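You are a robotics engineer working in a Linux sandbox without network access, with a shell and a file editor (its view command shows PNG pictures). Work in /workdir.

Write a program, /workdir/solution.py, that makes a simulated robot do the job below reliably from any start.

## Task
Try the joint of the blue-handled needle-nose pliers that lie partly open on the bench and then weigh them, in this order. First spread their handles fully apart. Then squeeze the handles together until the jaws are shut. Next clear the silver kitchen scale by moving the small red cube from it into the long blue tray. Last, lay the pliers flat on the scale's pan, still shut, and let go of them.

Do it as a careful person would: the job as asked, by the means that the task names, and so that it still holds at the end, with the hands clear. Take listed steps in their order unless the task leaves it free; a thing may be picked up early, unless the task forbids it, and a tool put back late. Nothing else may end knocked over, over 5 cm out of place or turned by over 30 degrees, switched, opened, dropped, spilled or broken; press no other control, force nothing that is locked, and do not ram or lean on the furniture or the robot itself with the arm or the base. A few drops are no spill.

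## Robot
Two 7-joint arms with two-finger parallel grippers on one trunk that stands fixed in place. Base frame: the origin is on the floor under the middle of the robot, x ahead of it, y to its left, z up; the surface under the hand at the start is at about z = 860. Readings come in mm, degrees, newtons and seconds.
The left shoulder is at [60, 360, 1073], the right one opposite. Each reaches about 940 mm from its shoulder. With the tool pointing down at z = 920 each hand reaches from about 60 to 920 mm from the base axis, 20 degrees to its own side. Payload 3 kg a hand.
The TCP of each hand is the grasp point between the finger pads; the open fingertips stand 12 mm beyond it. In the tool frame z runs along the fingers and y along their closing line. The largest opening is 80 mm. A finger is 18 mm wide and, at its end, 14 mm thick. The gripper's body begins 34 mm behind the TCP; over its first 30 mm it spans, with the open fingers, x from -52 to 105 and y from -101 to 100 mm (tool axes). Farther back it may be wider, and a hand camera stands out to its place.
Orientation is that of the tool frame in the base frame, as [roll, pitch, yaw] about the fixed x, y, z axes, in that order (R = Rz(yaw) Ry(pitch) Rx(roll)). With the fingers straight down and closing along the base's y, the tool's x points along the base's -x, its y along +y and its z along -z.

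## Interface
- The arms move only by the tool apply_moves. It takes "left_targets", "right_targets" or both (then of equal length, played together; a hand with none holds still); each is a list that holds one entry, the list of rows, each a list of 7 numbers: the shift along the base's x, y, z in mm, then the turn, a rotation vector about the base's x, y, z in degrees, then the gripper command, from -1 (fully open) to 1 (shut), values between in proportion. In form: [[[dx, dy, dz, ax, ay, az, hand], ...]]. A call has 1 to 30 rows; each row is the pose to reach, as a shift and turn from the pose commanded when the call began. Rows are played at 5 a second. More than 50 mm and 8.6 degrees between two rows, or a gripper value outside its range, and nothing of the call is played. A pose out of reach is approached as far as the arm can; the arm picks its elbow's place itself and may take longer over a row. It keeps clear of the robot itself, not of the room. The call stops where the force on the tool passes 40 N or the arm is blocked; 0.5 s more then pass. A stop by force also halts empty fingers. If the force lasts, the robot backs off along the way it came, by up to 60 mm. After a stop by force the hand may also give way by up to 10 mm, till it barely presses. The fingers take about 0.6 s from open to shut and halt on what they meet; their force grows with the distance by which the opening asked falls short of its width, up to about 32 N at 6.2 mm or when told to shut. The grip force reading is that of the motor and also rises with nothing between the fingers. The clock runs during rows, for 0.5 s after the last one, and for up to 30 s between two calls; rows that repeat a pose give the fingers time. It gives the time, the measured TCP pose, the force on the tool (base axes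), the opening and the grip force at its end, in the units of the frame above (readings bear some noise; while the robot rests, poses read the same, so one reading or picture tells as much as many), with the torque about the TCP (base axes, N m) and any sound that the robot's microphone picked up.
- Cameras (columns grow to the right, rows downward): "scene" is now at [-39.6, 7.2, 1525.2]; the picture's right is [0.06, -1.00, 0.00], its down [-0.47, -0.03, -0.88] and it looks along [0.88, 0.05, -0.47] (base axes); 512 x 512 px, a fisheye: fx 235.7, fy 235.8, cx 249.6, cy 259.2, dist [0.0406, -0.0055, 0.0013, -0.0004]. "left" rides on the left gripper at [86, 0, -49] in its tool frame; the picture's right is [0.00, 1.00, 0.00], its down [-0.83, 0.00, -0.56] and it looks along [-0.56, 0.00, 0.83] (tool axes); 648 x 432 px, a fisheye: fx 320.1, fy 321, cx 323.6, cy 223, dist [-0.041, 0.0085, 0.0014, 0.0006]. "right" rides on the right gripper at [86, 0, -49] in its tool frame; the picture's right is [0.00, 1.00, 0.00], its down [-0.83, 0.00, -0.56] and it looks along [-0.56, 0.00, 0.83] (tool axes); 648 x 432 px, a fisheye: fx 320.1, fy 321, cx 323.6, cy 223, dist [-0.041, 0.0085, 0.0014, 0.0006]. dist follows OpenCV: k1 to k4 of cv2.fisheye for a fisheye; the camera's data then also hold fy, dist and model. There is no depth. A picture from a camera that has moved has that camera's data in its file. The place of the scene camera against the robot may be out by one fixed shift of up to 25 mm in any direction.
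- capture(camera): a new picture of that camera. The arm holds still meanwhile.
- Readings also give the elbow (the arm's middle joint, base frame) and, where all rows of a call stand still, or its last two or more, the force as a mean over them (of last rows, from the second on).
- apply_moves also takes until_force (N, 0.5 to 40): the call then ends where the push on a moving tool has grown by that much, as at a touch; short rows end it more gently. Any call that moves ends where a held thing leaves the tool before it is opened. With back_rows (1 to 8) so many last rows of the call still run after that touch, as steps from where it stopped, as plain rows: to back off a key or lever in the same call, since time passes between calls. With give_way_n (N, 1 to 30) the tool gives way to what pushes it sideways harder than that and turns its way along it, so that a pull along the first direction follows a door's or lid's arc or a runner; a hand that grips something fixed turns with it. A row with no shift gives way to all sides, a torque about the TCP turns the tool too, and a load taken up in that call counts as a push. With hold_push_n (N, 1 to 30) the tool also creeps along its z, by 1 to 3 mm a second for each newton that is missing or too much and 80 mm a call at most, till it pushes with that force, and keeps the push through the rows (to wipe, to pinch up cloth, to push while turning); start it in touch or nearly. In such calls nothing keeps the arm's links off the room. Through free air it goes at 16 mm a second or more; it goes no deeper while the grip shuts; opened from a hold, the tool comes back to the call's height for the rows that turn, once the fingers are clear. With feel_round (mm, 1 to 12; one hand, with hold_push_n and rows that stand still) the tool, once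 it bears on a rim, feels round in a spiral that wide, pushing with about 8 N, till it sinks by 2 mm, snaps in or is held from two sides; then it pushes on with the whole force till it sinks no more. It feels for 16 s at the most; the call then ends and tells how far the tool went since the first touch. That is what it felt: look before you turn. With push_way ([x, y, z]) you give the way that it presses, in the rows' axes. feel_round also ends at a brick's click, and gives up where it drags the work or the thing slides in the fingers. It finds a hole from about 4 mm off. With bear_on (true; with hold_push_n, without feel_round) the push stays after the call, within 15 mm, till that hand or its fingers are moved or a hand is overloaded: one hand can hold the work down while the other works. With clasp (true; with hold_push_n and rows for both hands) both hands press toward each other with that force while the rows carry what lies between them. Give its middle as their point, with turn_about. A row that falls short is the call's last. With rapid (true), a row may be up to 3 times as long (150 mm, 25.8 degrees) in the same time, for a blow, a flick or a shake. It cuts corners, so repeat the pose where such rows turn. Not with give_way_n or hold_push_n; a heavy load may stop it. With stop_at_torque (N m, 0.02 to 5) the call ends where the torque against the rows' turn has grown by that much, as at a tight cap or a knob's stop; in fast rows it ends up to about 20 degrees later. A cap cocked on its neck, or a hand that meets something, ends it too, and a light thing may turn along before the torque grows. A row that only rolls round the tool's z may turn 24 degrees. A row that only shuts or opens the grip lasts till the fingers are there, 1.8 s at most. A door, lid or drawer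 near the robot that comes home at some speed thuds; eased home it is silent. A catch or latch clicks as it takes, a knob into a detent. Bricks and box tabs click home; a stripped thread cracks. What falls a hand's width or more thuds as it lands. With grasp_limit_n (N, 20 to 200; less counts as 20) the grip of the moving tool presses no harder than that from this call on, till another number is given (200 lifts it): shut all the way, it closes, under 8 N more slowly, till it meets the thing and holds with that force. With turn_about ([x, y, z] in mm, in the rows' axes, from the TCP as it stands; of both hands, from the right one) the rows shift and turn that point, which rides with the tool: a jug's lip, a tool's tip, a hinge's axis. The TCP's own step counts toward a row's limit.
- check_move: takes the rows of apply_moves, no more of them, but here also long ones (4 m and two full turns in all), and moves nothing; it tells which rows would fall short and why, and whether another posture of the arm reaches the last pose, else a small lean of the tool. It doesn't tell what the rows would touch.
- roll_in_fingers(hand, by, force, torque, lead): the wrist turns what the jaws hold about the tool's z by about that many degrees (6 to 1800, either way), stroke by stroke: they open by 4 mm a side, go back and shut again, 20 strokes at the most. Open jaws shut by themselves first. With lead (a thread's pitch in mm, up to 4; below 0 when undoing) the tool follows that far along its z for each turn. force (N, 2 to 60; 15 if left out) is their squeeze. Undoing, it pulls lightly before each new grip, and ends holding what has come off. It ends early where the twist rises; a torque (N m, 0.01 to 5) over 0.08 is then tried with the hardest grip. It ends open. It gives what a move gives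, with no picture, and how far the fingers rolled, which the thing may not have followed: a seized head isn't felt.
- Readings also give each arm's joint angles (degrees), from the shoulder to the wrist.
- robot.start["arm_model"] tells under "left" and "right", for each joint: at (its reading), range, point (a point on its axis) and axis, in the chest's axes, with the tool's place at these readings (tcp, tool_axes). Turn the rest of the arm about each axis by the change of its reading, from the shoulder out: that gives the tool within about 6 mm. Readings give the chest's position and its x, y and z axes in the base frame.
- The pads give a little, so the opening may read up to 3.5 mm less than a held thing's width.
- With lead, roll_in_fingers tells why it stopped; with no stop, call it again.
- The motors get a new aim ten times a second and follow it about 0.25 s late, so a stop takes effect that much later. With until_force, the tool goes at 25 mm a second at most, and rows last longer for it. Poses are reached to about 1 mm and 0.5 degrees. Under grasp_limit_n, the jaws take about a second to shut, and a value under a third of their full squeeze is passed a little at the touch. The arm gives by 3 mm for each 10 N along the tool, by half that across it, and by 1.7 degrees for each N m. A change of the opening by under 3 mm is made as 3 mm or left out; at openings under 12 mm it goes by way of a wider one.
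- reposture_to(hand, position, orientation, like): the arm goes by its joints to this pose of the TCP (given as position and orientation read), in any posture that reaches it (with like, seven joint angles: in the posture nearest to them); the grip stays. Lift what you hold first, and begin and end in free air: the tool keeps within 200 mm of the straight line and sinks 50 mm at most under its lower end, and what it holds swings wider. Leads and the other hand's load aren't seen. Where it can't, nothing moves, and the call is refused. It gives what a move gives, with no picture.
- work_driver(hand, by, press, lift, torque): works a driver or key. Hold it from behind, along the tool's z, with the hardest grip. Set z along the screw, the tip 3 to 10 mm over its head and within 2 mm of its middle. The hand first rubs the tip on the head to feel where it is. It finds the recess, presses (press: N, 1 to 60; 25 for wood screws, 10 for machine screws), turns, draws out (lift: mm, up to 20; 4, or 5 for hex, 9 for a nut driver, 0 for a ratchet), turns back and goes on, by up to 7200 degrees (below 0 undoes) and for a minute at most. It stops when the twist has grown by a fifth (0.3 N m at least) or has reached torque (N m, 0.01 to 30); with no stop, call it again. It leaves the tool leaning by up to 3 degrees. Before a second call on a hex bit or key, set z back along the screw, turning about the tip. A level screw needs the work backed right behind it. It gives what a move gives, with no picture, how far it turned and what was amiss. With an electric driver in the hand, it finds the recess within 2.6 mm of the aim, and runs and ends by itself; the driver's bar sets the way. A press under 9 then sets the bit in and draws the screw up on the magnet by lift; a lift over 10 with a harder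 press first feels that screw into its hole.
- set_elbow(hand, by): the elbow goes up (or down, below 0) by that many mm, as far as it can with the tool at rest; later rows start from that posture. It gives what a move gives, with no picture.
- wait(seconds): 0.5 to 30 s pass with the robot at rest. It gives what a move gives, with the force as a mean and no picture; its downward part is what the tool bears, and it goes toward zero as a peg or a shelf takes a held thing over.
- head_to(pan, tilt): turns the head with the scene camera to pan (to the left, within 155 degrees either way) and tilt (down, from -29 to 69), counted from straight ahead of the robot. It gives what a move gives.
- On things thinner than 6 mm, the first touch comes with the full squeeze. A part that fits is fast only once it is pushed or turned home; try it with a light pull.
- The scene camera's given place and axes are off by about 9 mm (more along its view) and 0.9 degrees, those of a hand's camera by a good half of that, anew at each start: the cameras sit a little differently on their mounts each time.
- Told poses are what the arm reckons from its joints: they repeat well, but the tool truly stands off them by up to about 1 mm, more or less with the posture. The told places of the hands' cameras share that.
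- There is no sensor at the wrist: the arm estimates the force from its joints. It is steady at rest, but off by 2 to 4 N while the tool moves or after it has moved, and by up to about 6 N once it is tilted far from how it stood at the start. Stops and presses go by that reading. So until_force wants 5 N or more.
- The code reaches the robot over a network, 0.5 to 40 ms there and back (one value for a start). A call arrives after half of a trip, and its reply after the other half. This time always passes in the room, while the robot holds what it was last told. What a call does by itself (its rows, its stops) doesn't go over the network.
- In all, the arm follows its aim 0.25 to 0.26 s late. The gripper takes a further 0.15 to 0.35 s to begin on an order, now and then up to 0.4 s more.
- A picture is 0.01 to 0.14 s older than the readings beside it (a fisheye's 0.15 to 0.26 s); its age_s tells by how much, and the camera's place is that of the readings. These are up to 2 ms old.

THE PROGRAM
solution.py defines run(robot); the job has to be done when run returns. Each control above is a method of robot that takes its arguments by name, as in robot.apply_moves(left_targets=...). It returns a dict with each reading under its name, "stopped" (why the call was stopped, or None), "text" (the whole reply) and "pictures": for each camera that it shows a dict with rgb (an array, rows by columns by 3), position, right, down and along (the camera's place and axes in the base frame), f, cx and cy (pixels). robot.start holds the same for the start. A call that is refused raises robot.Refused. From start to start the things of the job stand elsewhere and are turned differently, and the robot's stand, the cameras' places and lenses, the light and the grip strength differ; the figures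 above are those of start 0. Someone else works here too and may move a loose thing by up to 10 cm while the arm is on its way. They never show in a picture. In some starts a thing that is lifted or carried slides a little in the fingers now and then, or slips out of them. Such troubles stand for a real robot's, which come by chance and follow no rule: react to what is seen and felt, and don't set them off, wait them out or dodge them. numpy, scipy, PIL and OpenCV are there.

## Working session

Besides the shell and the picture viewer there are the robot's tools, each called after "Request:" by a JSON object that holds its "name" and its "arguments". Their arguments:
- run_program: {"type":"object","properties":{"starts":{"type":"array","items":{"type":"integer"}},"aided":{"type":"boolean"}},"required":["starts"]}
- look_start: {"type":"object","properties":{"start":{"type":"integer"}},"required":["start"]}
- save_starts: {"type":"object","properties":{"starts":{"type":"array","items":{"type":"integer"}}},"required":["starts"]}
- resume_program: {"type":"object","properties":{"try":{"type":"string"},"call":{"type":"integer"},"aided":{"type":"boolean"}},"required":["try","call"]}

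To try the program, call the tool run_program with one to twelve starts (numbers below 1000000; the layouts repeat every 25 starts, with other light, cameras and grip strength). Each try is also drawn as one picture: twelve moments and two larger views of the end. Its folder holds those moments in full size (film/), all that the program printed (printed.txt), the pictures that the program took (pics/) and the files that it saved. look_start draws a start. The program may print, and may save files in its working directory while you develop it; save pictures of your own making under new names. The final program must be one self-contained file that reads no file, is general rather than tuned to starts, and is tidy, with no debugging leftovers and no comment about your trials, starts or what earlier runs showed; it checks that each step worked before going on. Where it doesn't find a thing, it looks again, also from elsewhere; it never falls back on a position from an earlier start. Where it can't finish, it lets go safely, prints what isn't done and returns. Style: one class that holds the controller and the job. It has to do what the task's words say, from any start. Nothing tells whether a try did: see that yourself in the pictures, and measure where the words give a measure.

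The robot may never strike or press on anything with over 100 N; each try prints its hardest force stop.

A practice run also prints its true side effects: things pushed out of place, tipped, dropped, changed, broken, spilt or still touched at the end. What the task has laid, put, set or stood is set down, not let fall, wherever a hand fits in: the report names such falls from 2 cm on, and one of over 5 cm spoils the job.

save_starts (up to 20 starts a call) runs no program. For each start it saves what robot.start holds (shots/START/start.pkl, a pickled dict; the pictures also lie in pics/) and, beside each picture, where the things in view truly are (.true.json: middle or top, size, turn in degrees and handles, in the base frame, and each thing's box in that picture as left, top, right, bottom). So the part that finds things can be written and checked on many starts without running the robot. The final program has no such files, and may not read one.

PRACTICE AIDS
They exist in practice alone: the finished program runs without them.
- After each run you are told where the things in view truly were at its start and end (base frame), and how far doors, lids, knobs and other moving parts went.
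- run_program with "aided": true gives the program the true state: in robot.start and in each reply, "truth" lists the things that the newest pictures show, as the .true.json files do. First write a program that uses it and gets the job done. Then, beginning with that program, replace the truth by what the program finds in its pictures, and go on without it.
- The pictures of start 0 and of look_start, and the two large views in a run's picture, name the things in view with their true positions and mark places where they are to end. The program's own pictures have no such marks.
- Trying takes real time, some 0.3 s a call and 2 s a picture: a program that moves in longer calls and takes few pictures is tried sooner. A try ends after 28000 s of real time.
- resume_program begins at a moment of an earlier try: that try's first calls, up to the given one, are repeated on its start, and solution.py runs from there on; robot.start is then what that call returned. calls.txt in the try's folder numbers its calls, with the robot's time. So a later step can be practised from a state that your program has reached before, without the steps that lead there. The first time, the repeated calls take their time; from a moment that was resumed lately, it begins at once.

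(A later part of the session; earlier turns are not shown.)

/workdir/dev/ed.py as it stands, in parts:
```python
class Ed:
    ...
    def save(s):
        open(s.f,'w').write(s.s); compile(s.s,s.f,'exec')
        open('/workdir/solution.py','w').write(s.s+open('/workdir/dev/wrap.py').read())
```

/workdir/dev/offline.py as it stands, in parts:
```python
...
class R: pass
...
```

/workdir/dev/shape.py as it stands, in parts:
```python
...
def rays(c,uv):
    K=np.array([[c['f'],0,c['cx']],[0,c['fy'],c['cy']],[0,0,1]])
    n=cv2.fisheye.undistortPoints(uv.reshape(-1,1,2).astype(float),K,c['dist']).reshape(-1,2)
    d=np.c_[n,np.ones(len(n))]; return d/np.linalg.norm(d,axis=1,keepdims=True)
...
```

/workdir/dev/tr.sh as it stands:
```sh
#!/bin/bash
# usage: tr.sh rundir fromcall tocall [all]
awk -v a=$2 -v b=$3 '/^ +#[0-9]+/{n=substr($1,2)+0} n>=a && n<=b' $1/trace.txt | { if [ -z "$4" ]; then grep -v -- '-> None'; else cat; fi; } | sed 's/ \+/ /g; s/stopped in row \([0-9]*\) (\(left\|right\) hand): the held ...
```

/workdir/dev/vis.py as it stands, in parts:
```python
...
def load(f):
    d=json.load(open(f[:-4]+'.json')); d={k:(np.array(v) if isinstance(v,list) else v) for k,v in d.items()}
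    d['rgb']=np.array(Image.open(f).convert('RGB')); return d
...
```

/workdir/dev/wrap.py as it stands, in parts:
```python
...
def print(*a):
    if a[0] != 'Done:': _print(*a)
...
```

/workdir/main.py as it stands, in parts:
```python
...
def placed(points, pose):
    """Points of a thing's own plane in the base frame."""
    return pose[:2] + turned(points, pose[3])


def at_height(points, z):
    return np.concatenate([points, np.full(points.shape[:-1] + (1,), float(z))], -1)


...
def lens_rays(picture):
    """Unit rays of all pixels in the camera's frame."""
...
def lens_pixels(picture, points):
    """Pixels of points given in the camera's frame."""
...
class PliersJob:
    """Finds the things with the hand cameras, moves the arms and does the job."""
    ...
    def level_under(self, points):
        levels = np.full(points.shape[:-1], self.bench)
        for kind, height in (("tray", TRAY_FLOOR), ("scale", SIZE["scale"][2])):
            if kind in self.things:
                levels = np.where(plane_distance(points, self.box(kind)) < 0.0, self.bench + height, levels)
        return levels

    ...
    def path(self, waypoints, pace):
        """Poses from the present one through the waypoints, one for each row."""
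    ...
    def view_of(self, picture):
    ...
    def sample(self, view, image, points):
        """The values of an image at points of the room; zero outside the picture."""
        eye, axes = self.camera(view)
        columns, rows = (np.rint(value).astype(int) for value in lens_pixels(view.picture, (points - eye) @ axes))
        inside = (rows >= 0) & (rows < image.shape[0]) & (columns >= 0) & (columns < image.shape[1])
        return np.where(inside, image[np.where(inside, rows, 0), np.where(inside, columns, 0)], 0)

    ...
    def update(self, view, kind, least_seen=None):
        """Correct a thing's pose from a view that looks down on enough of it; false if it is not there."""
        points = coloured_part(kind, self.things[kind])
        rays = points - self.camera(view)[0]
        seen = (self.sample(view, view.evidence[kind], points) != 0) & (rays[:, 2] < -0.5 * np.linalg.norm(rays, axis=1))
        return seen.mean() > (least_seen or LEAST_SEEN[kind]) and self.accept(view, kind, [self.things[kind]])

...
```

```bash
cd /workdir && python dev/carries.py '016_start31' '016_start40'; dev/tr.sh runs/016_start31 60 163 | grep -v '^> \(look_at\|survey\|release\|take\)\|^ \(tray\|scale\|pliers\|gone\)' | sed 's/P\[[^]]*\]//' | cut -c1-170 | head -110
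```

```text
016_start31 C w30.0 #70-72 71:1,-23,0°,-1.5 72:1,-23,0°,-1.5
016_start31 C w30.0 #86-90 
016_start31 C w30.0 #105-106 106:28,-39,0°,-30.0
016_start31 C w30.0 #120-120 
016_start31 C w30.0 #135-135 
016_start31 C w30.0 #150-159 
016_start31 P w14.4 #173-182 181:9,-33,0°,-14.4 182:37,-33,0°,-14.4
016_start31 P w10.1 #197-205 
016_start31 P w14.4 #220-233 
016_start40 P w10.2 #26-34 28:3,-20,20°,0.1 30:6,-28,28°,0.2 31:6,-28,28°,0.1 33:6,-29,29°,0.1
016_start40 C w30.0 #93-100 
016_start40 C w30.0 #115-118 118:20,-40,0°,-30.0
016_start40 C w30.0 #132-141 
016_start40 P w0.0 #162-163 162:0,0,13°,0.0 163:28,-1,13°,0.0
016_start40 P w14.6 #203-203 
 #62 t83.2 10r [750.5 150.6 978.6] [-179.7 7.9 164.4] F[1.1 0.6 -1.8] op79.6 gf0.0  C[783 143 878 163]
 cube 1 True [781.7 144.4 878.3 -17.3] err [-1.3 1.4 0.3 -0.3] 1.00/1.00
 plan cube_plans 1.3s cost 83.5 grasp [779.8 145 898.7 -17.3 20 0 ] op 58 w 30.0 goal [ 708.1 -162.6 863.3 -77.3] rel [ 707.7 -160.6 879.2 -77.3 20 0 ]
> transfer ['cube']
 #65 t85.6 3r [779.7 144.4 958.5] [-180.0 19.7 162.6] F[1.7 -0.2 1.9] op57.7 gf0.1  C[783 143 878 163]
 #66 t88.3 11r [779.7 144.7 928.8] [179.7 20.0 162.5] F[0.8 -0.1 0.8] op57.7 gf0.0  C[783 143 878 163]
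 #68 t91.3 12r [779.9 145.1 898.6] [-179.8 20.3 162.7] F[2.5 -0.6 3.4] op57.7 gf0.0  C[783 143 878 163]
 #69 t93.8 9r [779.8 145.1 898.6] [-179.8 20.3 162.7] F[2.5 -0.6 3.4] op30.0 gf1.2  C[783 144 878 163]
 #70 t95.3 3r [779.8 145.1 898.6] [-179.8 20.3 162.7] F[2.5 -0.6 3.4] op30.0 gf44.8  C[783 144 878 163]
 #71 t96.5 3r [779.7 145.1 921.3] [-179.8 20.3 162.7] F[1.3 0.0 1.7] op28.5 gf38.8  C[784 144 878 162]
 #72 t97.6 11r [779.8 145.0 921.2] [-179.8 20.3 162.7] F[1.4 0.2 0.7] op28.5 gf38.1 TOUCH@3  C[784 144 878 162]
 #73 t99.3 6r [779.9 145.0 921.2] [179.8 20.0 162.5] F[1.1 0.2 0.8] op43.7 gf0.1  C[784 144 878 162]
 #74 t101.4 8r [779.5 145.2 991.4] [179.8 20.0 162.5] F[0.3 0.4 0.0] op43.7 gf0.0  C[784 144 878 162]
 #75 t103.9 10r [640.4 -0.1 1199.7] [-179.8 0.2 -179.8] F[0.8 -0.2 0.9] op79.6 gf0.0  C[784 144 878 162]
 cube 1 False [781.8 144.4 900.8 -17.3] err [-2.2 0.4 22.8 0.7] 1.00/0.35
 cube 3 True [782.7 142.9 878.3 -16.9] err [-1.3 -1.1 0.3 1.1] 1.00/1.00
< clear_scale False
> clear_scale []
 plan cube_plans 1.5s cost 84.2 grasp [781.8 143.2 897.7 -16.9 10 0 ] op 58 w 30.0 goal [ 679.3 -164 863.3 -46.9] rel [ 678.6 -163.2 878.2 -46.9 10 0 ]
 #78 t107.4 10r [752.7 152.4 978.5] [-180.0 7.9 163.3] F[0.5 2.4 0.4] op79.6 gf0.0  C[784 144 878 162]
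 cube 1 True [782.6 144.4 878.3 -17.4] err [-1.4 0.4 0.3 0.6] 1.00/1.00
 plan cube_plans 1.4s cost 84.3 grasp [781.6 144.7 897.7 -17.4 10 0 ] op 58 w 30.0 goal [ 679.3 -164 863.3 -47.4] rel [ 678.6 -163.2 878.2 -47.4 10 0 ]
> transfer ['cube']
 #81 t109.4 3r [781.9 144.5 957.0] [180.0 9.8 162.3] F[1.1 1.5 0.5] op57.7 gf0.0  C[784 144 878 162]
 #82 t112.1 11r [781.6 144.8 928.1] [-180.0 9.8 162.8] F[2.1 0.3 2.7] op57.7 gf0.1  C[784 144 878 162]
 #84 t115.1 12r [781.7 144.8 897.7] [179.8 10.2 162.8] F[1.5 1.3 2.2] op57.7 gf0.1  C[784 144 878 162]
 #85 t117.7 9r [781.7 144.7 897.7] [179.8 10.2 162.3] F[1.5 1.4 2.0] op30.0 gf2.4  C[784 144 878 162]
 #86 t119.0 3r [781.7 144.8 897.7] [179.8 10.2 162.3] F[1.5 1.5 2.1] op30.0 gf44.1  C[784 144 878 162]
 #87 t120.1 3r [781.7 143.9 920.2] [-179.9 9.8 162.8] F[2.9 0.9 1.3] op30.0 gf44.7  C[784 143 900 163]
 #88 t121.6 5r [768.3 106.5 919.8] [179.9 10.4 158.7] F[1.5 0.7 0.8] op30.0 gf45.1  C[770 105 900 159]
 #89 t123.1 5r [756.0 67.8 919.5] [-179.8 9.9 155.2] F[1.1 1.0 2.1] op30.0 gf44.6  C[758 67 899 155]
 #90 t124.6 5r [743.2 29.4 919.8] [-179.8 9.9 151.7] F[2.6 -0.9 0.3] op30.0 gf44.9  C[745 28 900 152]
 #91 t126.1 5r [730.2 -9.2 918.9] [179.9 10.1 147.4] F[1.1 -0.4 2.8] op3.5 gf0.0 LEFT@5  C[741 9 860 170]
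 #92 t129.4 13r [730.1 -9.3 918.9] [179.9 10.1 147.4] F[1.2 -0.2 2.7] op44.1 gf0.1  C[741 9 860 170]
 #93 t131.5 8r [729.8 -9.4 989.3] [179.9 10.1 147.4] F[1.3 0.3 0.4] op44.1 gf0.1  C[741 9 860 170]
 #94 t133.6 8r [640.2 0.6 1200.0] [-179.9 -0.1 180.0] F[0.2 0.8 1.3] op80.0 gf0.0  C[741 9 860 170]
 cube 1 True [740.1 8.7 860.3 -10.1] err [-0.9 -0.3 0.3 -0.1] 1.00/1.00
< clear_scale False
> clear_scale []
 plan cube_plans 1.2s cost 86.9 grasp [740.4 10.7 880.7 259.9 20 0 ] op 58 w 30.0 goal [ 709.4 -162.8 863.3 19.9] rel [ 708.7 -160.9 879.2 289.9 20 0 ]
 #97 t138.1 16r [745.3 39.5 959.2] [179.9 8.0 79.9] F[-0.7 0.0 0.4] op80.0 gf0.0  C[741 9 860 170]
 cube 1 True [740.6 11.8 860.3 -9.9] err [-0.4 2.8 0.3 0.1] 1.00/0.98
 plan cube_plans 1.2s cost 77.9 grasp [741 13.9 880.7 260.1 20 0 ] op 58 w 30.0 goal [ 709.4 -162.8 863.3 20.1] rel [ 708.7 -160.9 879.2 290.1 20 0 ]
> transfer ['cube']
 #100 t139.9 3r [741.5 13.5 942.0] [180.0 20.3 80.3] F[0.2 1.1 0.4] op58.1 gf0.2  C[741 9 860 170]
 #101 t142.9 12r [740.7 13.5 909.7] [-179.8 19.9 80.3] F[-0.1 -1.0 0.7] op58.1 gf0.1  C[741 9 860 170]
 #103 t145.7 11r [741.4 13.9 881.3] [179.9 19.7 79.9] F[-0.2 -0.6 1.5] op58.1 gf0.0  C[741 9 860 170]
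 #104 t148.4 10r [741.5 14.0 881.3] [179.9 19.7 79.9] F[-0.2 -0.6 1.5] op30.4 gf0.1  C[740 9 860 170]
 #105 t149.7 3r [741.5 14.0 881.3] [179.9 19.7 79.9] F[-0.2 -0.6 1.5] op30.0 gf44.7  C[740 9 860 170]
 #106 t151.4 5r [740.3 13.3 920.5] [179.7 20.2 79.8] F[-0.4 0.5 -0.3] op0.0 gf32.7 LEFT@5  C[749 35 860 162]
 #107 t155.2 14r [740.3 13.3 920.5] [179.6 20.2 79.8] F[-0.3 0.5 -0.2] op44.1 gf0.0  C[749 35 860 162]
 #108 t157.3 8r [739.9 13.4 990.6] [179.7 20.2 79.8] F[1.7 0.6 0.6] op44.1 gf0.0  C[749 35 860 162]
 #109 t161.0 16r [640.0 -0.2 1200.2] [-179.8 -0.1 -180.0] F[1.6 0.8 0.5] op80.0 gf0.1  C[749 35 860 162]
 cube 1 True [ 747.7 34.8 860.3 -378.1] err [-1.3 -0.2 0.3 -0.1] 1.00/1.00
< clear_scale False
> clear_scale []
 plan cube_plans 1.2s cost 93.8 grasp [ 748 35.8 879.7 -108.1 10 0 ] op 58 w 30.0 goal [ 678.9 -162.5 863.3 -348.1] rel [ 678.7 -161.5 878.2 -78.1 10 0 ]
 #112 t165.7 17r [757.5 64.6 960.2] [179.8 8.2 71.7] F[1.3 0.3 0.4] op80.0 gf0.1  C[749 35 860 162]
 cube 1 True [ 749.3 37.7 860.3 -378 ] err [0.3 2.7 0.3 0 ] 1.00/0.99
 plan cube_plans 1.2s cost 91.2 grasp [ 750 39.7 880.7 -108 20 0 ] op 58 w 30.0 goal [ 708.9 -162.5 863.3 -348 ] rel [ 708.5 -160.5 879.2 -78 20 0 ]
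> transfer ['cube']
 #115 t167.5 3r [750.0 40.0 941.4] [-179.9 20.0 72.1] F[1.3 -0.2 0.8] op58.1 gf0.0  C[749 35 860 162]
 #116 t170.4 12r [749.9 39.5 910.0] [-179.9 20.0 72.1] F[0.5 0.0 1.3] op58.1 gf0.0  C[749 35 860 162]
 #118 t173.2 11r [750.3 39.9 880.7] [179.7 19.8 72.0] F[0.5 0.5 -0.1] op58.1 gf0.0  C[749 35 860 162]
 #119 t175.9 10r [750.4 39.9 880.8] [179.7 19.8 72.0] F[0.6 0.6 0.0] op30.0 gf0.2  C[749 35 860 162]
 #120 t177.4 3r [750.4 39.9 880.8] [179.7 19.8 72.0] F[0.6 0.6 -0.1] op30.0 gf45.1  C[749 35 860 162]
 #121 t178.7 5r [750.1 39.0 921.4] [-180.0 20.0 72.2] F[-0.4 2.1 0.5] op7.8 gf0.0 LEFT@5  C[749 36 860 162]
 #122 t181.8 12r [750.1 38.7 921.2] [-179.9 20.1 72.2] F[0.3 1.8 0.7] op44.1 gf0.0  C[749 36 860 162]
 #123 t183.9 8r [750.2 39.1 991.4] [180.0 20.0 72.2] F[0.9 0.2 0.8] op44.1 gf0.0  C[749 36 860 162]
 #124 t187.8 17r [639.7 0.4 1199.6] [179.8 0.2 -180.0] F[1.7 0.9 0.7] op80.0 gf0.1  C[749 36 860 162]
 cube 1 True [ 747.7 35.3 860.3 -378.7] err [-1.3 -0.7 0.3 -0.7] 1.00/1.00
< clear_scale False
> clear_scale []
 plan cube_plans 1.4s cost 93.9 grasp [ 748 36.3 879.7 -108.7 10 0 ] op 58 w 30.0 goal [ 678.4 -162.9 863.3 -348.7] rel [ 678.2 -161.9 878.2 -78.7 10 0 ]
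 #127 t192.6 17r [758.1 64.5 960.1] [-179.7 7.9 71.3] F[0.6 -0.6 -2.1] op80.0 gf0.0  C[749 36 860 162]
 cube 1 True [ 749.3 37.7 860.3 -378.4] err [ 0.3 1.7 0.3 -0.4] 1.00/1.00
 plan cube_plans 1.4s cost 90.4 grasp [ 749.9 39.7 880.7 -108.4 20 0 ] op 58 w 30.0 goal [ 708.4 -162.9 863.3 -348.4] rel [ 708 -160.9 879.2 -78.4 20 0 ]
> transfer ['cube']
 #130 t194.5 3r [750.0 39.5 941.6] [179.9 20.0 71.6] F[0.4 0.7 -0.4] op58.1 gf0.0  C[749 36 860 162]
 #131 t197.4 12r [749.9 40.0 910.2] [179.9 20.0 71.5] F[1.5 1.0 -0.2] op58.1 gf0.1  C[749 36 860 162]
 #133 t200.2 11r [749.6 39.3 881.0] [179.8 20.0 71.5] F[1.9 1.5 1.7] op58.1 gf0.0  C[749 36 860 162]
 #134 t202.7 10r [749.6 39.3 881.1] [179.8 20.0 71.5] F[2.0 1.4 1.9] op30.0 gf0.6  C[748 36 860 162]
 #135 t204.0 3r [749.6 39.3 881.1] [179.8 20.0 71.5] F[2.0 1.6 1.8] op30.0 gf45.1  C[748 36 860 162]
 #136 t205.6 5r [749.5 40.0 920.6] [-179.7 20.2 71.7] F[0.6 1.5 0.9] op12.1 gf0.1 LEFT@5  C[749 31 860 165]
 #137 t208.5 10r [749.5 40.1 920.6] [-179.7 20.2 71.7] F[0.6 1.5 1.0] op44.1 gf0.0  C[749 31 860 165]
 #138 t210.6 8r [749.2 39.8 990.8] [-179.7 20.2 71.7] F[0.3 0.0 0.1] op44.1 gf0.0  C[749 31 860 165]
 #139 t214.5 17r [639.8 0.0 1199.8] [-179.9 -0.1 -179.9] F[2.6 -0.1 -0.5] op80.0 gf0.0  C[749 31 860 165]
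 cube 1 True [ 747.5 30.8 860.3 -374.7] err [-1.5 -0.2 0.3 0.3] 1.00/1.00
< clear_scale False
> clear_scale []
 plan cube_plans 1.6s cost 75.8 grasp [ 748 32.8 880.7 -104.7 20 0 ] op 58 w 30.0 goal [ 708.7 -162.6 863.3 -344.7] rel [ 708.1 -160.6 879.2 -74.7 20 0 ]
 #142 t219.4 17r [756.2 61.2 959.6] [179.9 8.0 75.2] F[2.3 0.7 0.6] op80.0 gf0.1  C[749 31 860 165]
 cube 1 True [ 749.3 34.3 860.3 -374 ] err [0.3 3.3 0.3 1 ] 1.00/1.00
 plan cube_plans 1.4s cost 74.6 grasp [ 749.8 36.3 880.7 -104 20 0 ] op 58 w 30.0 goal [ 708.7 -162.6 863.3 -344 ] rel [ 708.1 -160.6 879.2 -74 20 0 ]
> transfer ['cube']
 #145 t222.1 3r [749.2 36.3 940.2] [179.8 19.9 76.2] F[0.9 1.4 1.4] op58.1 gf0.1  C[749 31 860 165]
 #146 t225.6 11r [749.5 36.5 911.2] [-179.8 20.1 75.8] F[1.8 -0.7 1.2] op58.1 gf0.0  C[749 31 860 165]
 #148 t228.6 12r [750.2 35.7 881.0] [-179.8 20.1 75.8] F[0.8 1.1 1.4] op58.1 gf0.0  C[749 31 860 165]
 #149 t231.4 10r [750.3 35.9 881.1] [-179.8 20.1 76.3] F[1.3 1.7 1.2] op30.0 gf0.1  C[749 31 860 166]
 #150 t232.7 3r [750.3 35.8 881.1] [-179.8 20.1 76.3] F[1.4 1.7 1.3] op30.0 gf44.9  C[749 31 860 166]
 #151 t234.2 5r [749.9 36.6 921.3] [179.7 19.9 75.7] F[0.4 -0.5 0.6] op30.0 gf44.2  C[749 32 900 166]
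 #152 t235.7 5r [740.8 -3.0 920.4] [179.9 19.9 81.7] F[1.1 -0.3 0.8] op30.0 gf44.4  C[740 -8 899 172]
 #153 t237.2 5r [733.9 -42.5 920.8] [-179.8 20.5 88.4] F[-1.1 0.7 0.4] op30.0 gf44.3  C[734 -47 899 178]
 #154 t238.7 5r [724.2 -82.2 920.7] [-179.9 19.9 93.9] F[0.1 1.3 0.4] op30.0 gf44.5  C[ 724 -87 899 -176]
 #155 t240.2 5r [716.5 -121.1 921.0] [179.9 19.8 100.0] F[0.5 2.4 -1.2] op30.0 gf45.1  C[ 717 -126 900 -170]
 #156 t241.8 5r [707.7 -160.9 920.6] [179.6 19.8 105.8] F[0.1 0.6 1.0] op30.0 gf44.6  C[ 709 -165 899 -164]
 #158 t245.3 16r [708.1 -160.8 885.2] [-180.0 20.0 105.9] F[1.3 1.8 2.0] op30.0 gf44.1 TOUCH@15  C[ 709 -166 864 -164]
 #159 t246.5 4r [708.3 -160.8 885.1] [-179.9 20.0 105.9] F[0.8 0.9 2.6] op30.0 gf44.7 TOUCH@3  C[ 710 -166 864 -164]
 #160 t248.6 6r [708.1 -160.3 885.2] [179.7 20.1 105.8] F[1.2 0.9 1.3] op44.1 gf0.0  C[ 709 -165 864 -164]
 #161 t250.7 8r [708.2 -160.9 955.5] [179.7 20.1 105.8] F[1.7 1.2 2.4] op44.1 gf0.1  C[ 709 -165 864 -164]
```

```bash
cd /workdir && dev/tr.sh runs/016_start40 84 146 | grep -v '^> \(look_at\|survey\|release\|take\)\|^ \(tray\|scale\|gone\)' | sed 's/P\[[^]]*\]//' | cut -c1-170 | head -80
```

```text
 #85 t120.2 21r [800.5 190.1 978.3] [-179.9 -0.1 84.0] F[0.2 -3.3 0.4] op79.8 gf0.0  C[798 175 878 -96]
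 cube 1 True [798.3 177.1 878.4 -6.5] err [ 0.3 2.1 0.4 -0.5] 1.00/1.00
 plan cube_plans 1.2s cost 79.7 grasp [798.3 177.1 896.4 263.5 0 0 ] op 58 w 30.0 goal [ 617.7 -166.4 863.4 -6.5] rel [ 617.7 -166.4 876.9 263.5 0 0 ]
> transfer ['cube']
 #88 t121.8 2r [798.2 176.8 957.0] [180.0 -0.1 83.5] F[0.2 -1.5 -0.6] op57.8 gf0.0  C[798 175 878 -96]
 #89 t124.8 12r [798.7 177.2 925.7] [180.0 -0.1 83.5] F[0.0 -1.8 -0.1] op57.8 gf0.0  C[798 175 878 -96]
 #91 t127.5 11r [797.8 177.3 896.8] [179.8 0.2 83.5] F[-0.2 -1.0 -0.4] op57.8 gf0.0  C[798 175 878 -96]
 #92 t130.1 9r [797.8 177.2 896.9] [179.8 0.2 83.5] F[-0.3 -1.2 -0.3] op30.0 gf0.2  C[798 175 878 -96]
 #93 t131.4 3r [797.8 177.2 896.9] [179.8 0.2 83.5] F[-0.5 -1.0 -0.6] op30.0 gf28.8  C[798 175 878 -96]
 #94 t132.5 3r [798.5 177.3 918.2] [179.8 0.2 83.5] F[0.7 -1.1 -0.4] op30.0 gf29.3  C[798 176 899 -96]
 #95 t134.0 5r [780.0 143.2 918.5] [-179.7 0.2 83.5] F[0.0 -1.1 -1.0] op30.0 gf28.8  C[780 142 899 -96]
 #96 t135.5 5r [762.2 107.9 917.7] [179.8 -0.3 83.6] F[-0.4 -2.8 0.5] op30.0 gf29.2  C[762 106 899 -96]
 #97 t137.0 5r [744.4 74.6 918.8] [-179.7 0.2 83.6] F[-0.1 -1.9 -0.5] op30.0 gf29.0  C[744 73 900 -96]
 #98 t138.6 5r [725.4 39.1 918.4] [179.8 -0.2 83.6] F[-0.2 -1.7 0.5] op30.0 gf28.8  C[725 37 899 -96]
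 #99 t140.1 5r [708.6 6.1 918.5] [179.8 -0.2 83.6] F[0.2 0.0 -1.7] op30.0 gf28.6  C[708 4 900 -96]
 #100 t141.6 5r [689.8 -29.4 918.4] [-179.7 0.3 83.6] F[0.3 -1.4 0.2] op30.0 gf28.9  C[690 -31 899 -96]
 #101 t142.6 5r [675.0 -57.7 918.2] [179.8 -0.3 83.7] F[0.4 -1.5 0.4] op8.0 gf0.1 LEFT@4  C[633 60 860 152]
 #102 t145.7 12r [675.0 -58.0 918.1] [179.8 -0.3 83.7] F[0.1 -1.3 1.2] op44.0 gf0.0  C[632 62 860 156]
 #103 t147.8 8r [674.7 -57.5 988.0] [179.8 -0.3 83.7] F[0.0 -1.2 -0.8] op44.0 gf0.1  C[632 62 860 156]
 #104 t151.4 15r [639.9 -0.0 1200.3] [-179.9 0.0 -179.9] F[1.1 -1.3 0.1] op80.0 gf0.0  C[632 62 860 156]
 pliers 1 True [746.8 17.8 860.4 217.6 0.4 -0 -0 ] err [ 1.8 0.8 0.4 -0.4 0.4 -0 -0 ] 1.00/1.00
 cube 1 False [ 675 -57.7 900.2 -366.3] err [ 43 -119.7 40.2 17.7] 1.00/0.00
 cube 3 True [632.5 62.3 860.4 -26.3] err [ 0.5 0.3 0.4 -2.3] 1.00/1.00
< clear_scale False
> clear_scale []
 plan cube_plans 1.2s cost 49.5 grasp [632.5 62.3 878.4 243.7 0 0 ] op 58 w 30.0 goal [ 623.3 -161.9 863.4 -26.3] rel [ 623.3 -161.9 876.9 243.7 0 0 ]
 #107 t156.2 18r [639.7 75.1 960.1] [-179.9 -0.1 63.5] F[0.3 -1.6 -0.4] op80.0 gf0.1  C[632 62 860 156]
 pliers 1 True [744.6 16.9 860.4 219.6 2 -0 0 ] err [-0.4 -0.1 0.4 1.6 2 -0 0 ] 0.67/0.99
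 cube 1 True [632.2 63.4 860.4 -26.8] err [ 0.2 1.4 0.4 -2.8] 1.00/1.00
 plan cube_plans 1.1s cost 45.3 grasp [632.2 63.4 878.4 243.2 0 0 ] op 58 w 30.0 goal [ 623.3 -161.9 863.4 -26.8] rel [ 623.3 -161.9 876.9 243.2 0 0 ]
> transfer ['cube']
 #110 t158.3 2r [631.6 63.4 938.8] [-180.0 -0.1 63.2] F[0.0 -0.6 0.2] op58.0 gf0.0  C[632 62 860 156]
 #111 t161.2 12r [632.4 63.9 908.5] [179.8 0.4 63.2] F[0.2 -0.2 0.2] op58.0 gf0.0  C[632 62 860 156]
 #113 t164.2 12r [632.4 62.5 878.3] [-180.0 -0.1 63.2] F[0.2 -2.4 1.1] op58.0 gf0.2  C[632 62 860 156]
 #114 t167.0 10r [632.4 62.4 878.5] [179.9 -0.1 63.2] F[0.3 -2.6 1.0] op30.0 gf0.2  C[632 62 860 -4]
 #115 t168.3 3r [632.3 62.8 878.4] [179.9 -0.1 63.1] F[-0.2 -2.5 0.2] op30.0 gf28.8  C[632 61 860 -38]
 #116 t169.8 5r [632.3 63.7 918.0] [179.9 -0.1 63.2] F[-0.1 -1.0 0.7] op30.0 gf29.0  C[632 62 899 88]
 #117 t171.3 5r [630.2 25.6 918.3] [-180.0 -0.1 63.1] F[0.4 -0.3 -0.2] op30.0 gf29.1  C[629 24 900 102]
 #118 t172.5 5r [628.9 -11.2 917.9] [-179.9 -0.1 63.1] F[-1.0 -1.0 -0.1] op0.0 gf22.7 LEFT@5  C[ 628 10 860 -123]
 #119 t176.0 14r [628.7 -11.4 917.8] [-179.9 -0.1 63.1] F[-0.8 -0.7 -0.2] op44.0 gf0.1  C[ 628 10 860 -123]
 #120 t178.1 8r [628.6 -11.0 987.9] [-179.9 -0.1 63.2] F[0.3 -0.9 -1.0] op44.0 gf0.0  C[ 628 10 860 -123]
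 #121 t182.2 18r [640.3 -0.2 1200.5] [-179.9 -0.2 179.8] F[0.5 -1.8 -1.2] op80.0 gf0.0  C[ 628 10 860 -123]
 pliers 1 True [746.7 17.7 860.4 217.7 0.2 -0 -0 ] err [ 1.7 0.7 0.4 -0.3 0.2 -0 -0 ] 1.00/1.00
 cube 1 True [ 628.1 10.8 860.4 -394.3] err [ 0.1 0.8 0.4 -1.3] 1.00/1.00
< clear_scale False
> clear_scale []
 plan cube_plans 1.2s cost 41.2 grasp [ 628.1 10.8 878.4 -394.3 0 0 ] op 58 w 30.0 goal [ 623.4 -162.1 863.4 -424.3] rel [ 623.4 -162.1 876.9 -424.3 0 0 ]
 #124 t185.1 8r [616.1 19.3 960.2] [179.9 0.0 145.7] F[1.2 -2.3 0.2] op80.0 gf0.0  C[ 628 10 860 -123]
 pliers 1 True [747.4 17.9 860.4 218.1 -0.2 -0 -0 ] err [ 2.4 0.9 0.4 0.1 -0.2 -0 -0 ] 1.00/0.97
 cube 1 True [ 627 10.5 860.4 -394.7] err [-1 0.5 0.4 -1.7] 1.00/1.00
 plan cube_plans 1.1s cost 35.9 grasp [ 627 10.5 878.4 -394.7 0 0 ] op 58 w 30.0 goal [ 623.4 -162.1 863.4 -424.7] rel [ 623.4 -162.1 876.9 -424.7 0 0 ]
> transfer ['cube']
 #127 t187.2 2r [626.7 10.6 937.9] [179.9 0.0 145.3] F[1.4 -1.7 -0.1] op58.0 gf0.0  C[ 628 10 860 -123]
 #128 t189.9 11r [627.2 9.6 908.7] [179.9 0.0 145.3] F[0.4 -1.1 0.6] op58.0 gf0.0  C[ 628 10 860 -123]
 #130 t192.8 12r [626.8 10.8 878.0] [-179.7 0.2 145.3] F[0.5 -1.1 -0.2] op58.0 gf0.0  C[ 628 10 860 -123]
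 #131 t195.6 10r [626.8 10.7 878.0] [-179.7 0.2 145.2] F[0.4 -1.1 0.1] op30.1 gf0.6  C[ 628 10 860 -126]
 #132 t196.9 3r [626.8 10.7 878.0] [-179.7 0.2 145.2] F[0.4 -1.2 0.1] op30.0 gf29.2  C[ 628 10 860 -124]
 #133 t198.4 5r [627.4 10.7 918.7] [179.8 0.0 145.2] F[-0.3 -1.4 0.3] op30.0 gf28.6  C[629 10 901 77]
 #134 t199.7 4r [625.5 -24.0 917.9] [179.9 0.0 139.8] F[0.3 -0.9 0.8] op30.0 gf28.7  C[627 -25 900 82]
 #135 t201.0 4r [626.1 -58.4 918.8] [-179.6 0.1 133.3] F[0.3 -1.1 0.5] op30.0 gf28.6  C[ 627 -60 901 -166]
 #136 t202.3 4r [624.8 -92.5 918.6] [179.9 0.0 127.0] F[-0.1 -1.9 1.1] op30.0 gf28.4  C[626 -94 900 72]
 #137 t203.7 4r [624.4 -128.2 918.4] [179.9 -0.1 121.4] F[-0.6 -0.5 1.0] op30.0 gf28.5  C[ 625 -129 900 79]
 #138 t205.0 4r [622.6 -162.1 918.7] [-179.9 -0.1 115.4] F[-0.1 0.2 -0.3] op30.0 gf28.7  C[ 623 -163 900 88]
 #140 t208.6 16r [623.6 -162.5 882.0] [-179.9 0.2 115.3] F[-1.2 -2.3 -0.1] op30.0 gf28.5 TOUCH@15  C[ 624 -164 864 19]
 #141 t209.7 4r [623.4 -162.0 882.1] [179.9 0.0 115.3] F[-0.4 -2.0 0.1] op30.0 gf28.5 TOUCH@3  C[ 624 -163 864 55]
 #142 t211.8 6r [623.4 -162.0 882.0] [179.9 0.0 115.3] F[-0.6 -1.7 -0.1] op44.0 gf0.1  C[ 624 -163 864 -13]
 #143 t213.9 8r [622.8 -161.4 952.0] [179.9 0.0 115.3] F[0.6 -1.0 0.7] op44.0 gf0.2  C[ 624 -163 864 -13]
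 #144 t216.8 12r [640.6 -0.2 1200.2] [-179.9 -0.1 -179.9] F[-0.1 -0.8 0.2] op80.0 gf0.1  C[ 624 -163 864 -13]
 pliers 1 True [747.5 17.6 860.4 217.6 0.4 -0 -0 ] err [ 2.5 0.6 0.4 -0.4 0.4 -0 -0 ] 1.00/1.00
 cube 1 True [ 623.7 -161.8 863.4 -64.4] err [-0.3 1.2 -0.6 38.6] 1.00/1.00
< clear_scale True
> weigh_pliers []
 plan weighing_plans 0.2s cost 3.1 grasp [744.3 15.2 873.9 397.6 0 0 ] op 36 w 14.5 goal [777.3 189.5 878.4 225.8 0 0 0 ] rel [774.5 186.6 891.9 405.8 0 0 ]
```

```bash
cd /workdir && cat > dev/cubecrops.py <<'E'
import sys,pickle,glob; sys.path.insert(0,'.'); sys.path.insert(0,'dev')
from main import *
from PIL import Image, ImageDraw
def proj(v,pts):
    p=v['picture']; axes=Rotation.from_matrix(np.column_stack([p[n] for n in('right','down','along')])).as_matrix()
    m=v['mount']; eye=np.asarray(p['position'])+axes@m[:3]; axes=axes@Rotation.from_rotvec(m[3:],degrees=True).as_matrix()
    return lens_pixels(p,(pts-eye)@axes),eye
if __name__=='__main__':
  out=[]
  for d in sys.argv[1:]:
    V=pickle.load(open(f'runs/{d}/views.pkl','rb'))
    for v in V:
        if 'cube' not in v['T']: continue
        c=v['T']['cube']; (u,w),eye=proj(v,c[:3]+[0,0,15]); dist=np.linalg.norm(eye-c[:3])
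        if dist>215 or not(50<u<600 and 40<w<390): continue
        r=int(320*30/dist); im=Image.fromarray(v['picture']['rgb']).crop((int(u)-r,int(w)-r,int(u)+r,int(w)+r)).resize((200,200),Image.BICUBIC)
        ImageDraw.Draw(im).text((2,2),f"{d[4:]}#{v['n']}",fill=(255,255,0)); out.append(np.array(im))
  out=out[:48]
  while len(out)%8: out.append(out[0]*0)
  Image.fromarray(np.vstack([np.hstack(out[i:i+8]) for i in range(0,len(out),8)])).save('/tmp/a.png')
E
python dev/cubecrops.py 016_start40 010_start3 016_start31
```

```text
(no output)
```

View /tmp/a.png

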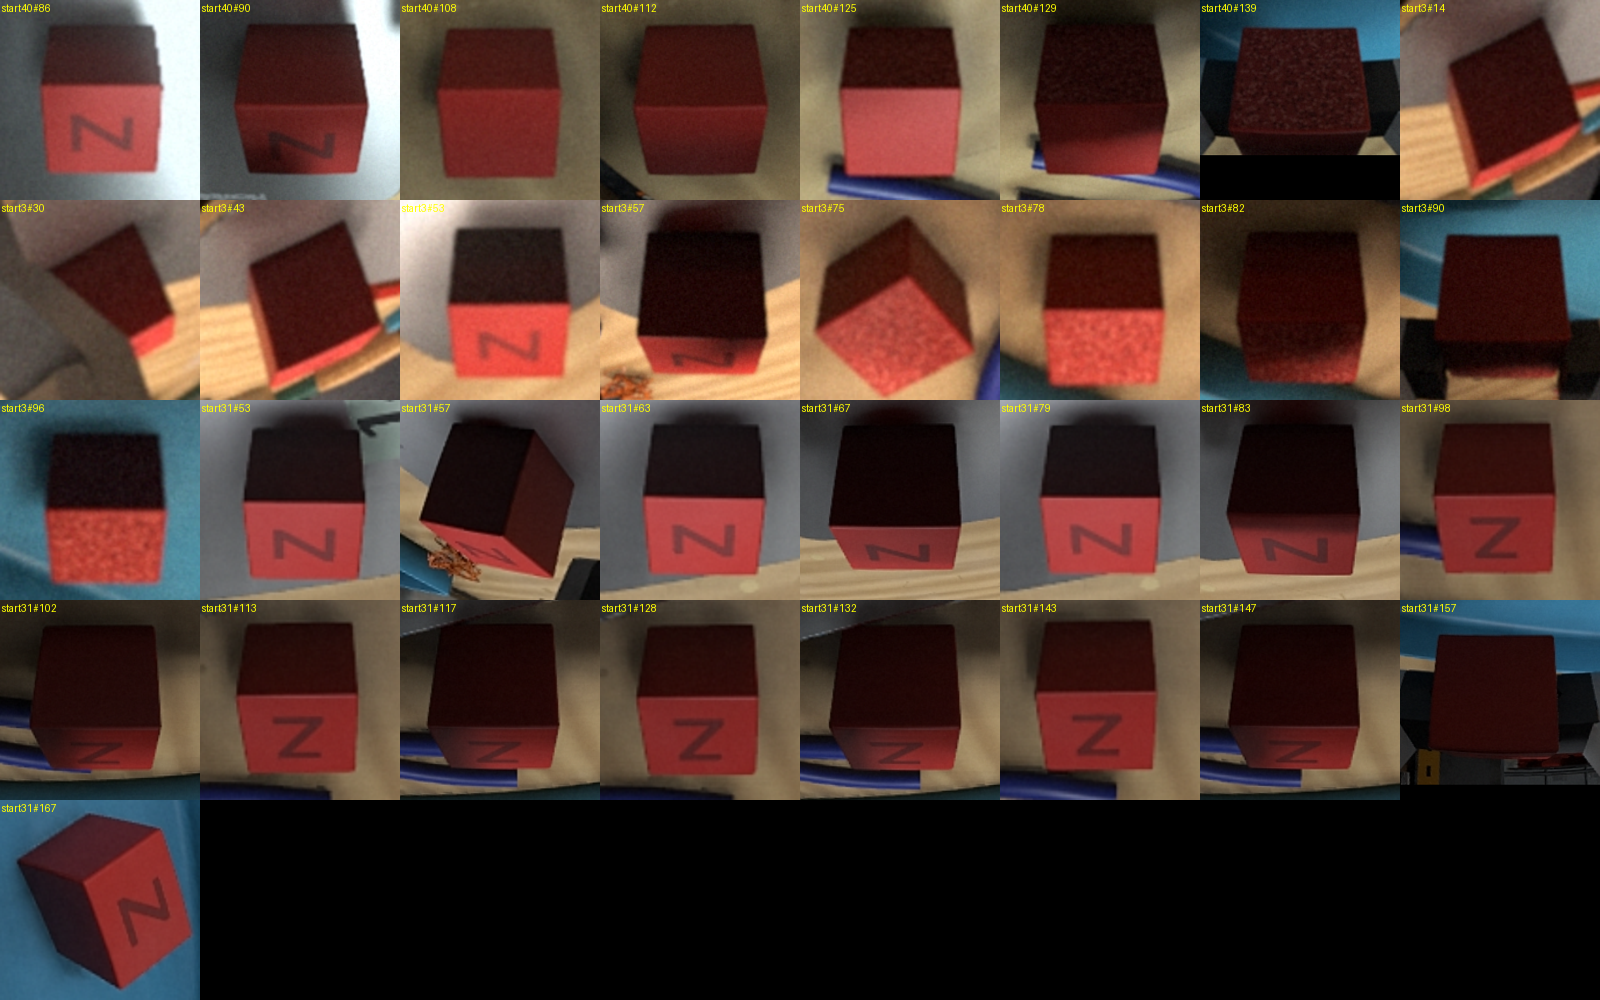

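```bash
cd /workdir && cp main.py dev/main_v3.py && cat > dev/faces.py <<'E'
import sys,pickle,glob,os; sys.path.insert(0,'.'); sys.path.insert(0,'dev')
from offline import *
from PIL import Image
def job_for(v,start):
    r=R(); r.start=start; j=PliersJob.__new__(PliersJob); j.robot=r; j.hand=v['hand']; j.mount={v['hand']:v['mount']}; j.bench=v['bench']; j.calibrated={v['hand']}
    j.things={k:p.copy() for k,p in v['things'].items()}; j.other_reds=[]
    j.rays={v['hand']:start}; j.pose=lambda:v['pose']; j.opening=lambda:v['opening']; return j
def cube_views(pattern,maxd=230):
    for d in sorted(p for a in pattern for p in glob.glob('runs/'+a)):
        if not os.path.exists(d+'/views.pkl'): continue
        V=pickle.load(open(d+'/views.pkl','rb')); rays={}
        for v in V:
            if 'cube' not in v['T'] or 'cube' not in v['things'] or v['opening']<75: continue
            c=v['T']['cube']; p=v['picture']; dd=c[:3]-np.asarray(p['position'])
            if np.linalg.norm(dd)>maxd or dd@np.asarray(p['along'])/np.linalg.norm(dd)<0.9: continue
            if v['hand'] not in rays: rays[v['hand']]=lens_rays(p)
            j=job_for(v,rays[v['hand']]); view=j.view_of(p); j.things['cube']=np.r_[c[:2],j.level_under(c),c[3]]
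            if j.update(view,'cube'): yield d[5:],v,j,view
if __name__=='__main__':
    out=[]
    for d,v,j,view in cube_views(sys.argv[1:]):
        g=np.stack(np.meshgrid(np.arange(-16,16.1,0.25),np.arange(-16,16.1,0.25)),-1); c=j.things['cube']
        im=j.sample(view,view.picture['rgb'][...,0],at_height(placed(g,c),c[2]+30)); out.append(np.clip(im/np.median(im)*170,0,255).astype(np.uint8))
    print(len(out)); mean=np.mean(out,0).astype(np.uint8); out=[mean]+out[:59]
    while len(out)%12: out.append(out[0]*0)
    Image.fromarray(np.vstack([np.hstack(out[i:i+12]) for i in range(0,len(out),12)])).save('/tmp/a.png'); np.save('/tmp/mean.npy',mean)
    Image.fromarray(mean).resize((516,516),Image.BICUBIC).save('/tmp/b.png')
E
time python dev/faces.py '010_*' '011_*' '015_*' '016_*'
```

```text
49
real	0m3.622s
user	0m3.365s
sys	0m0.386s
```

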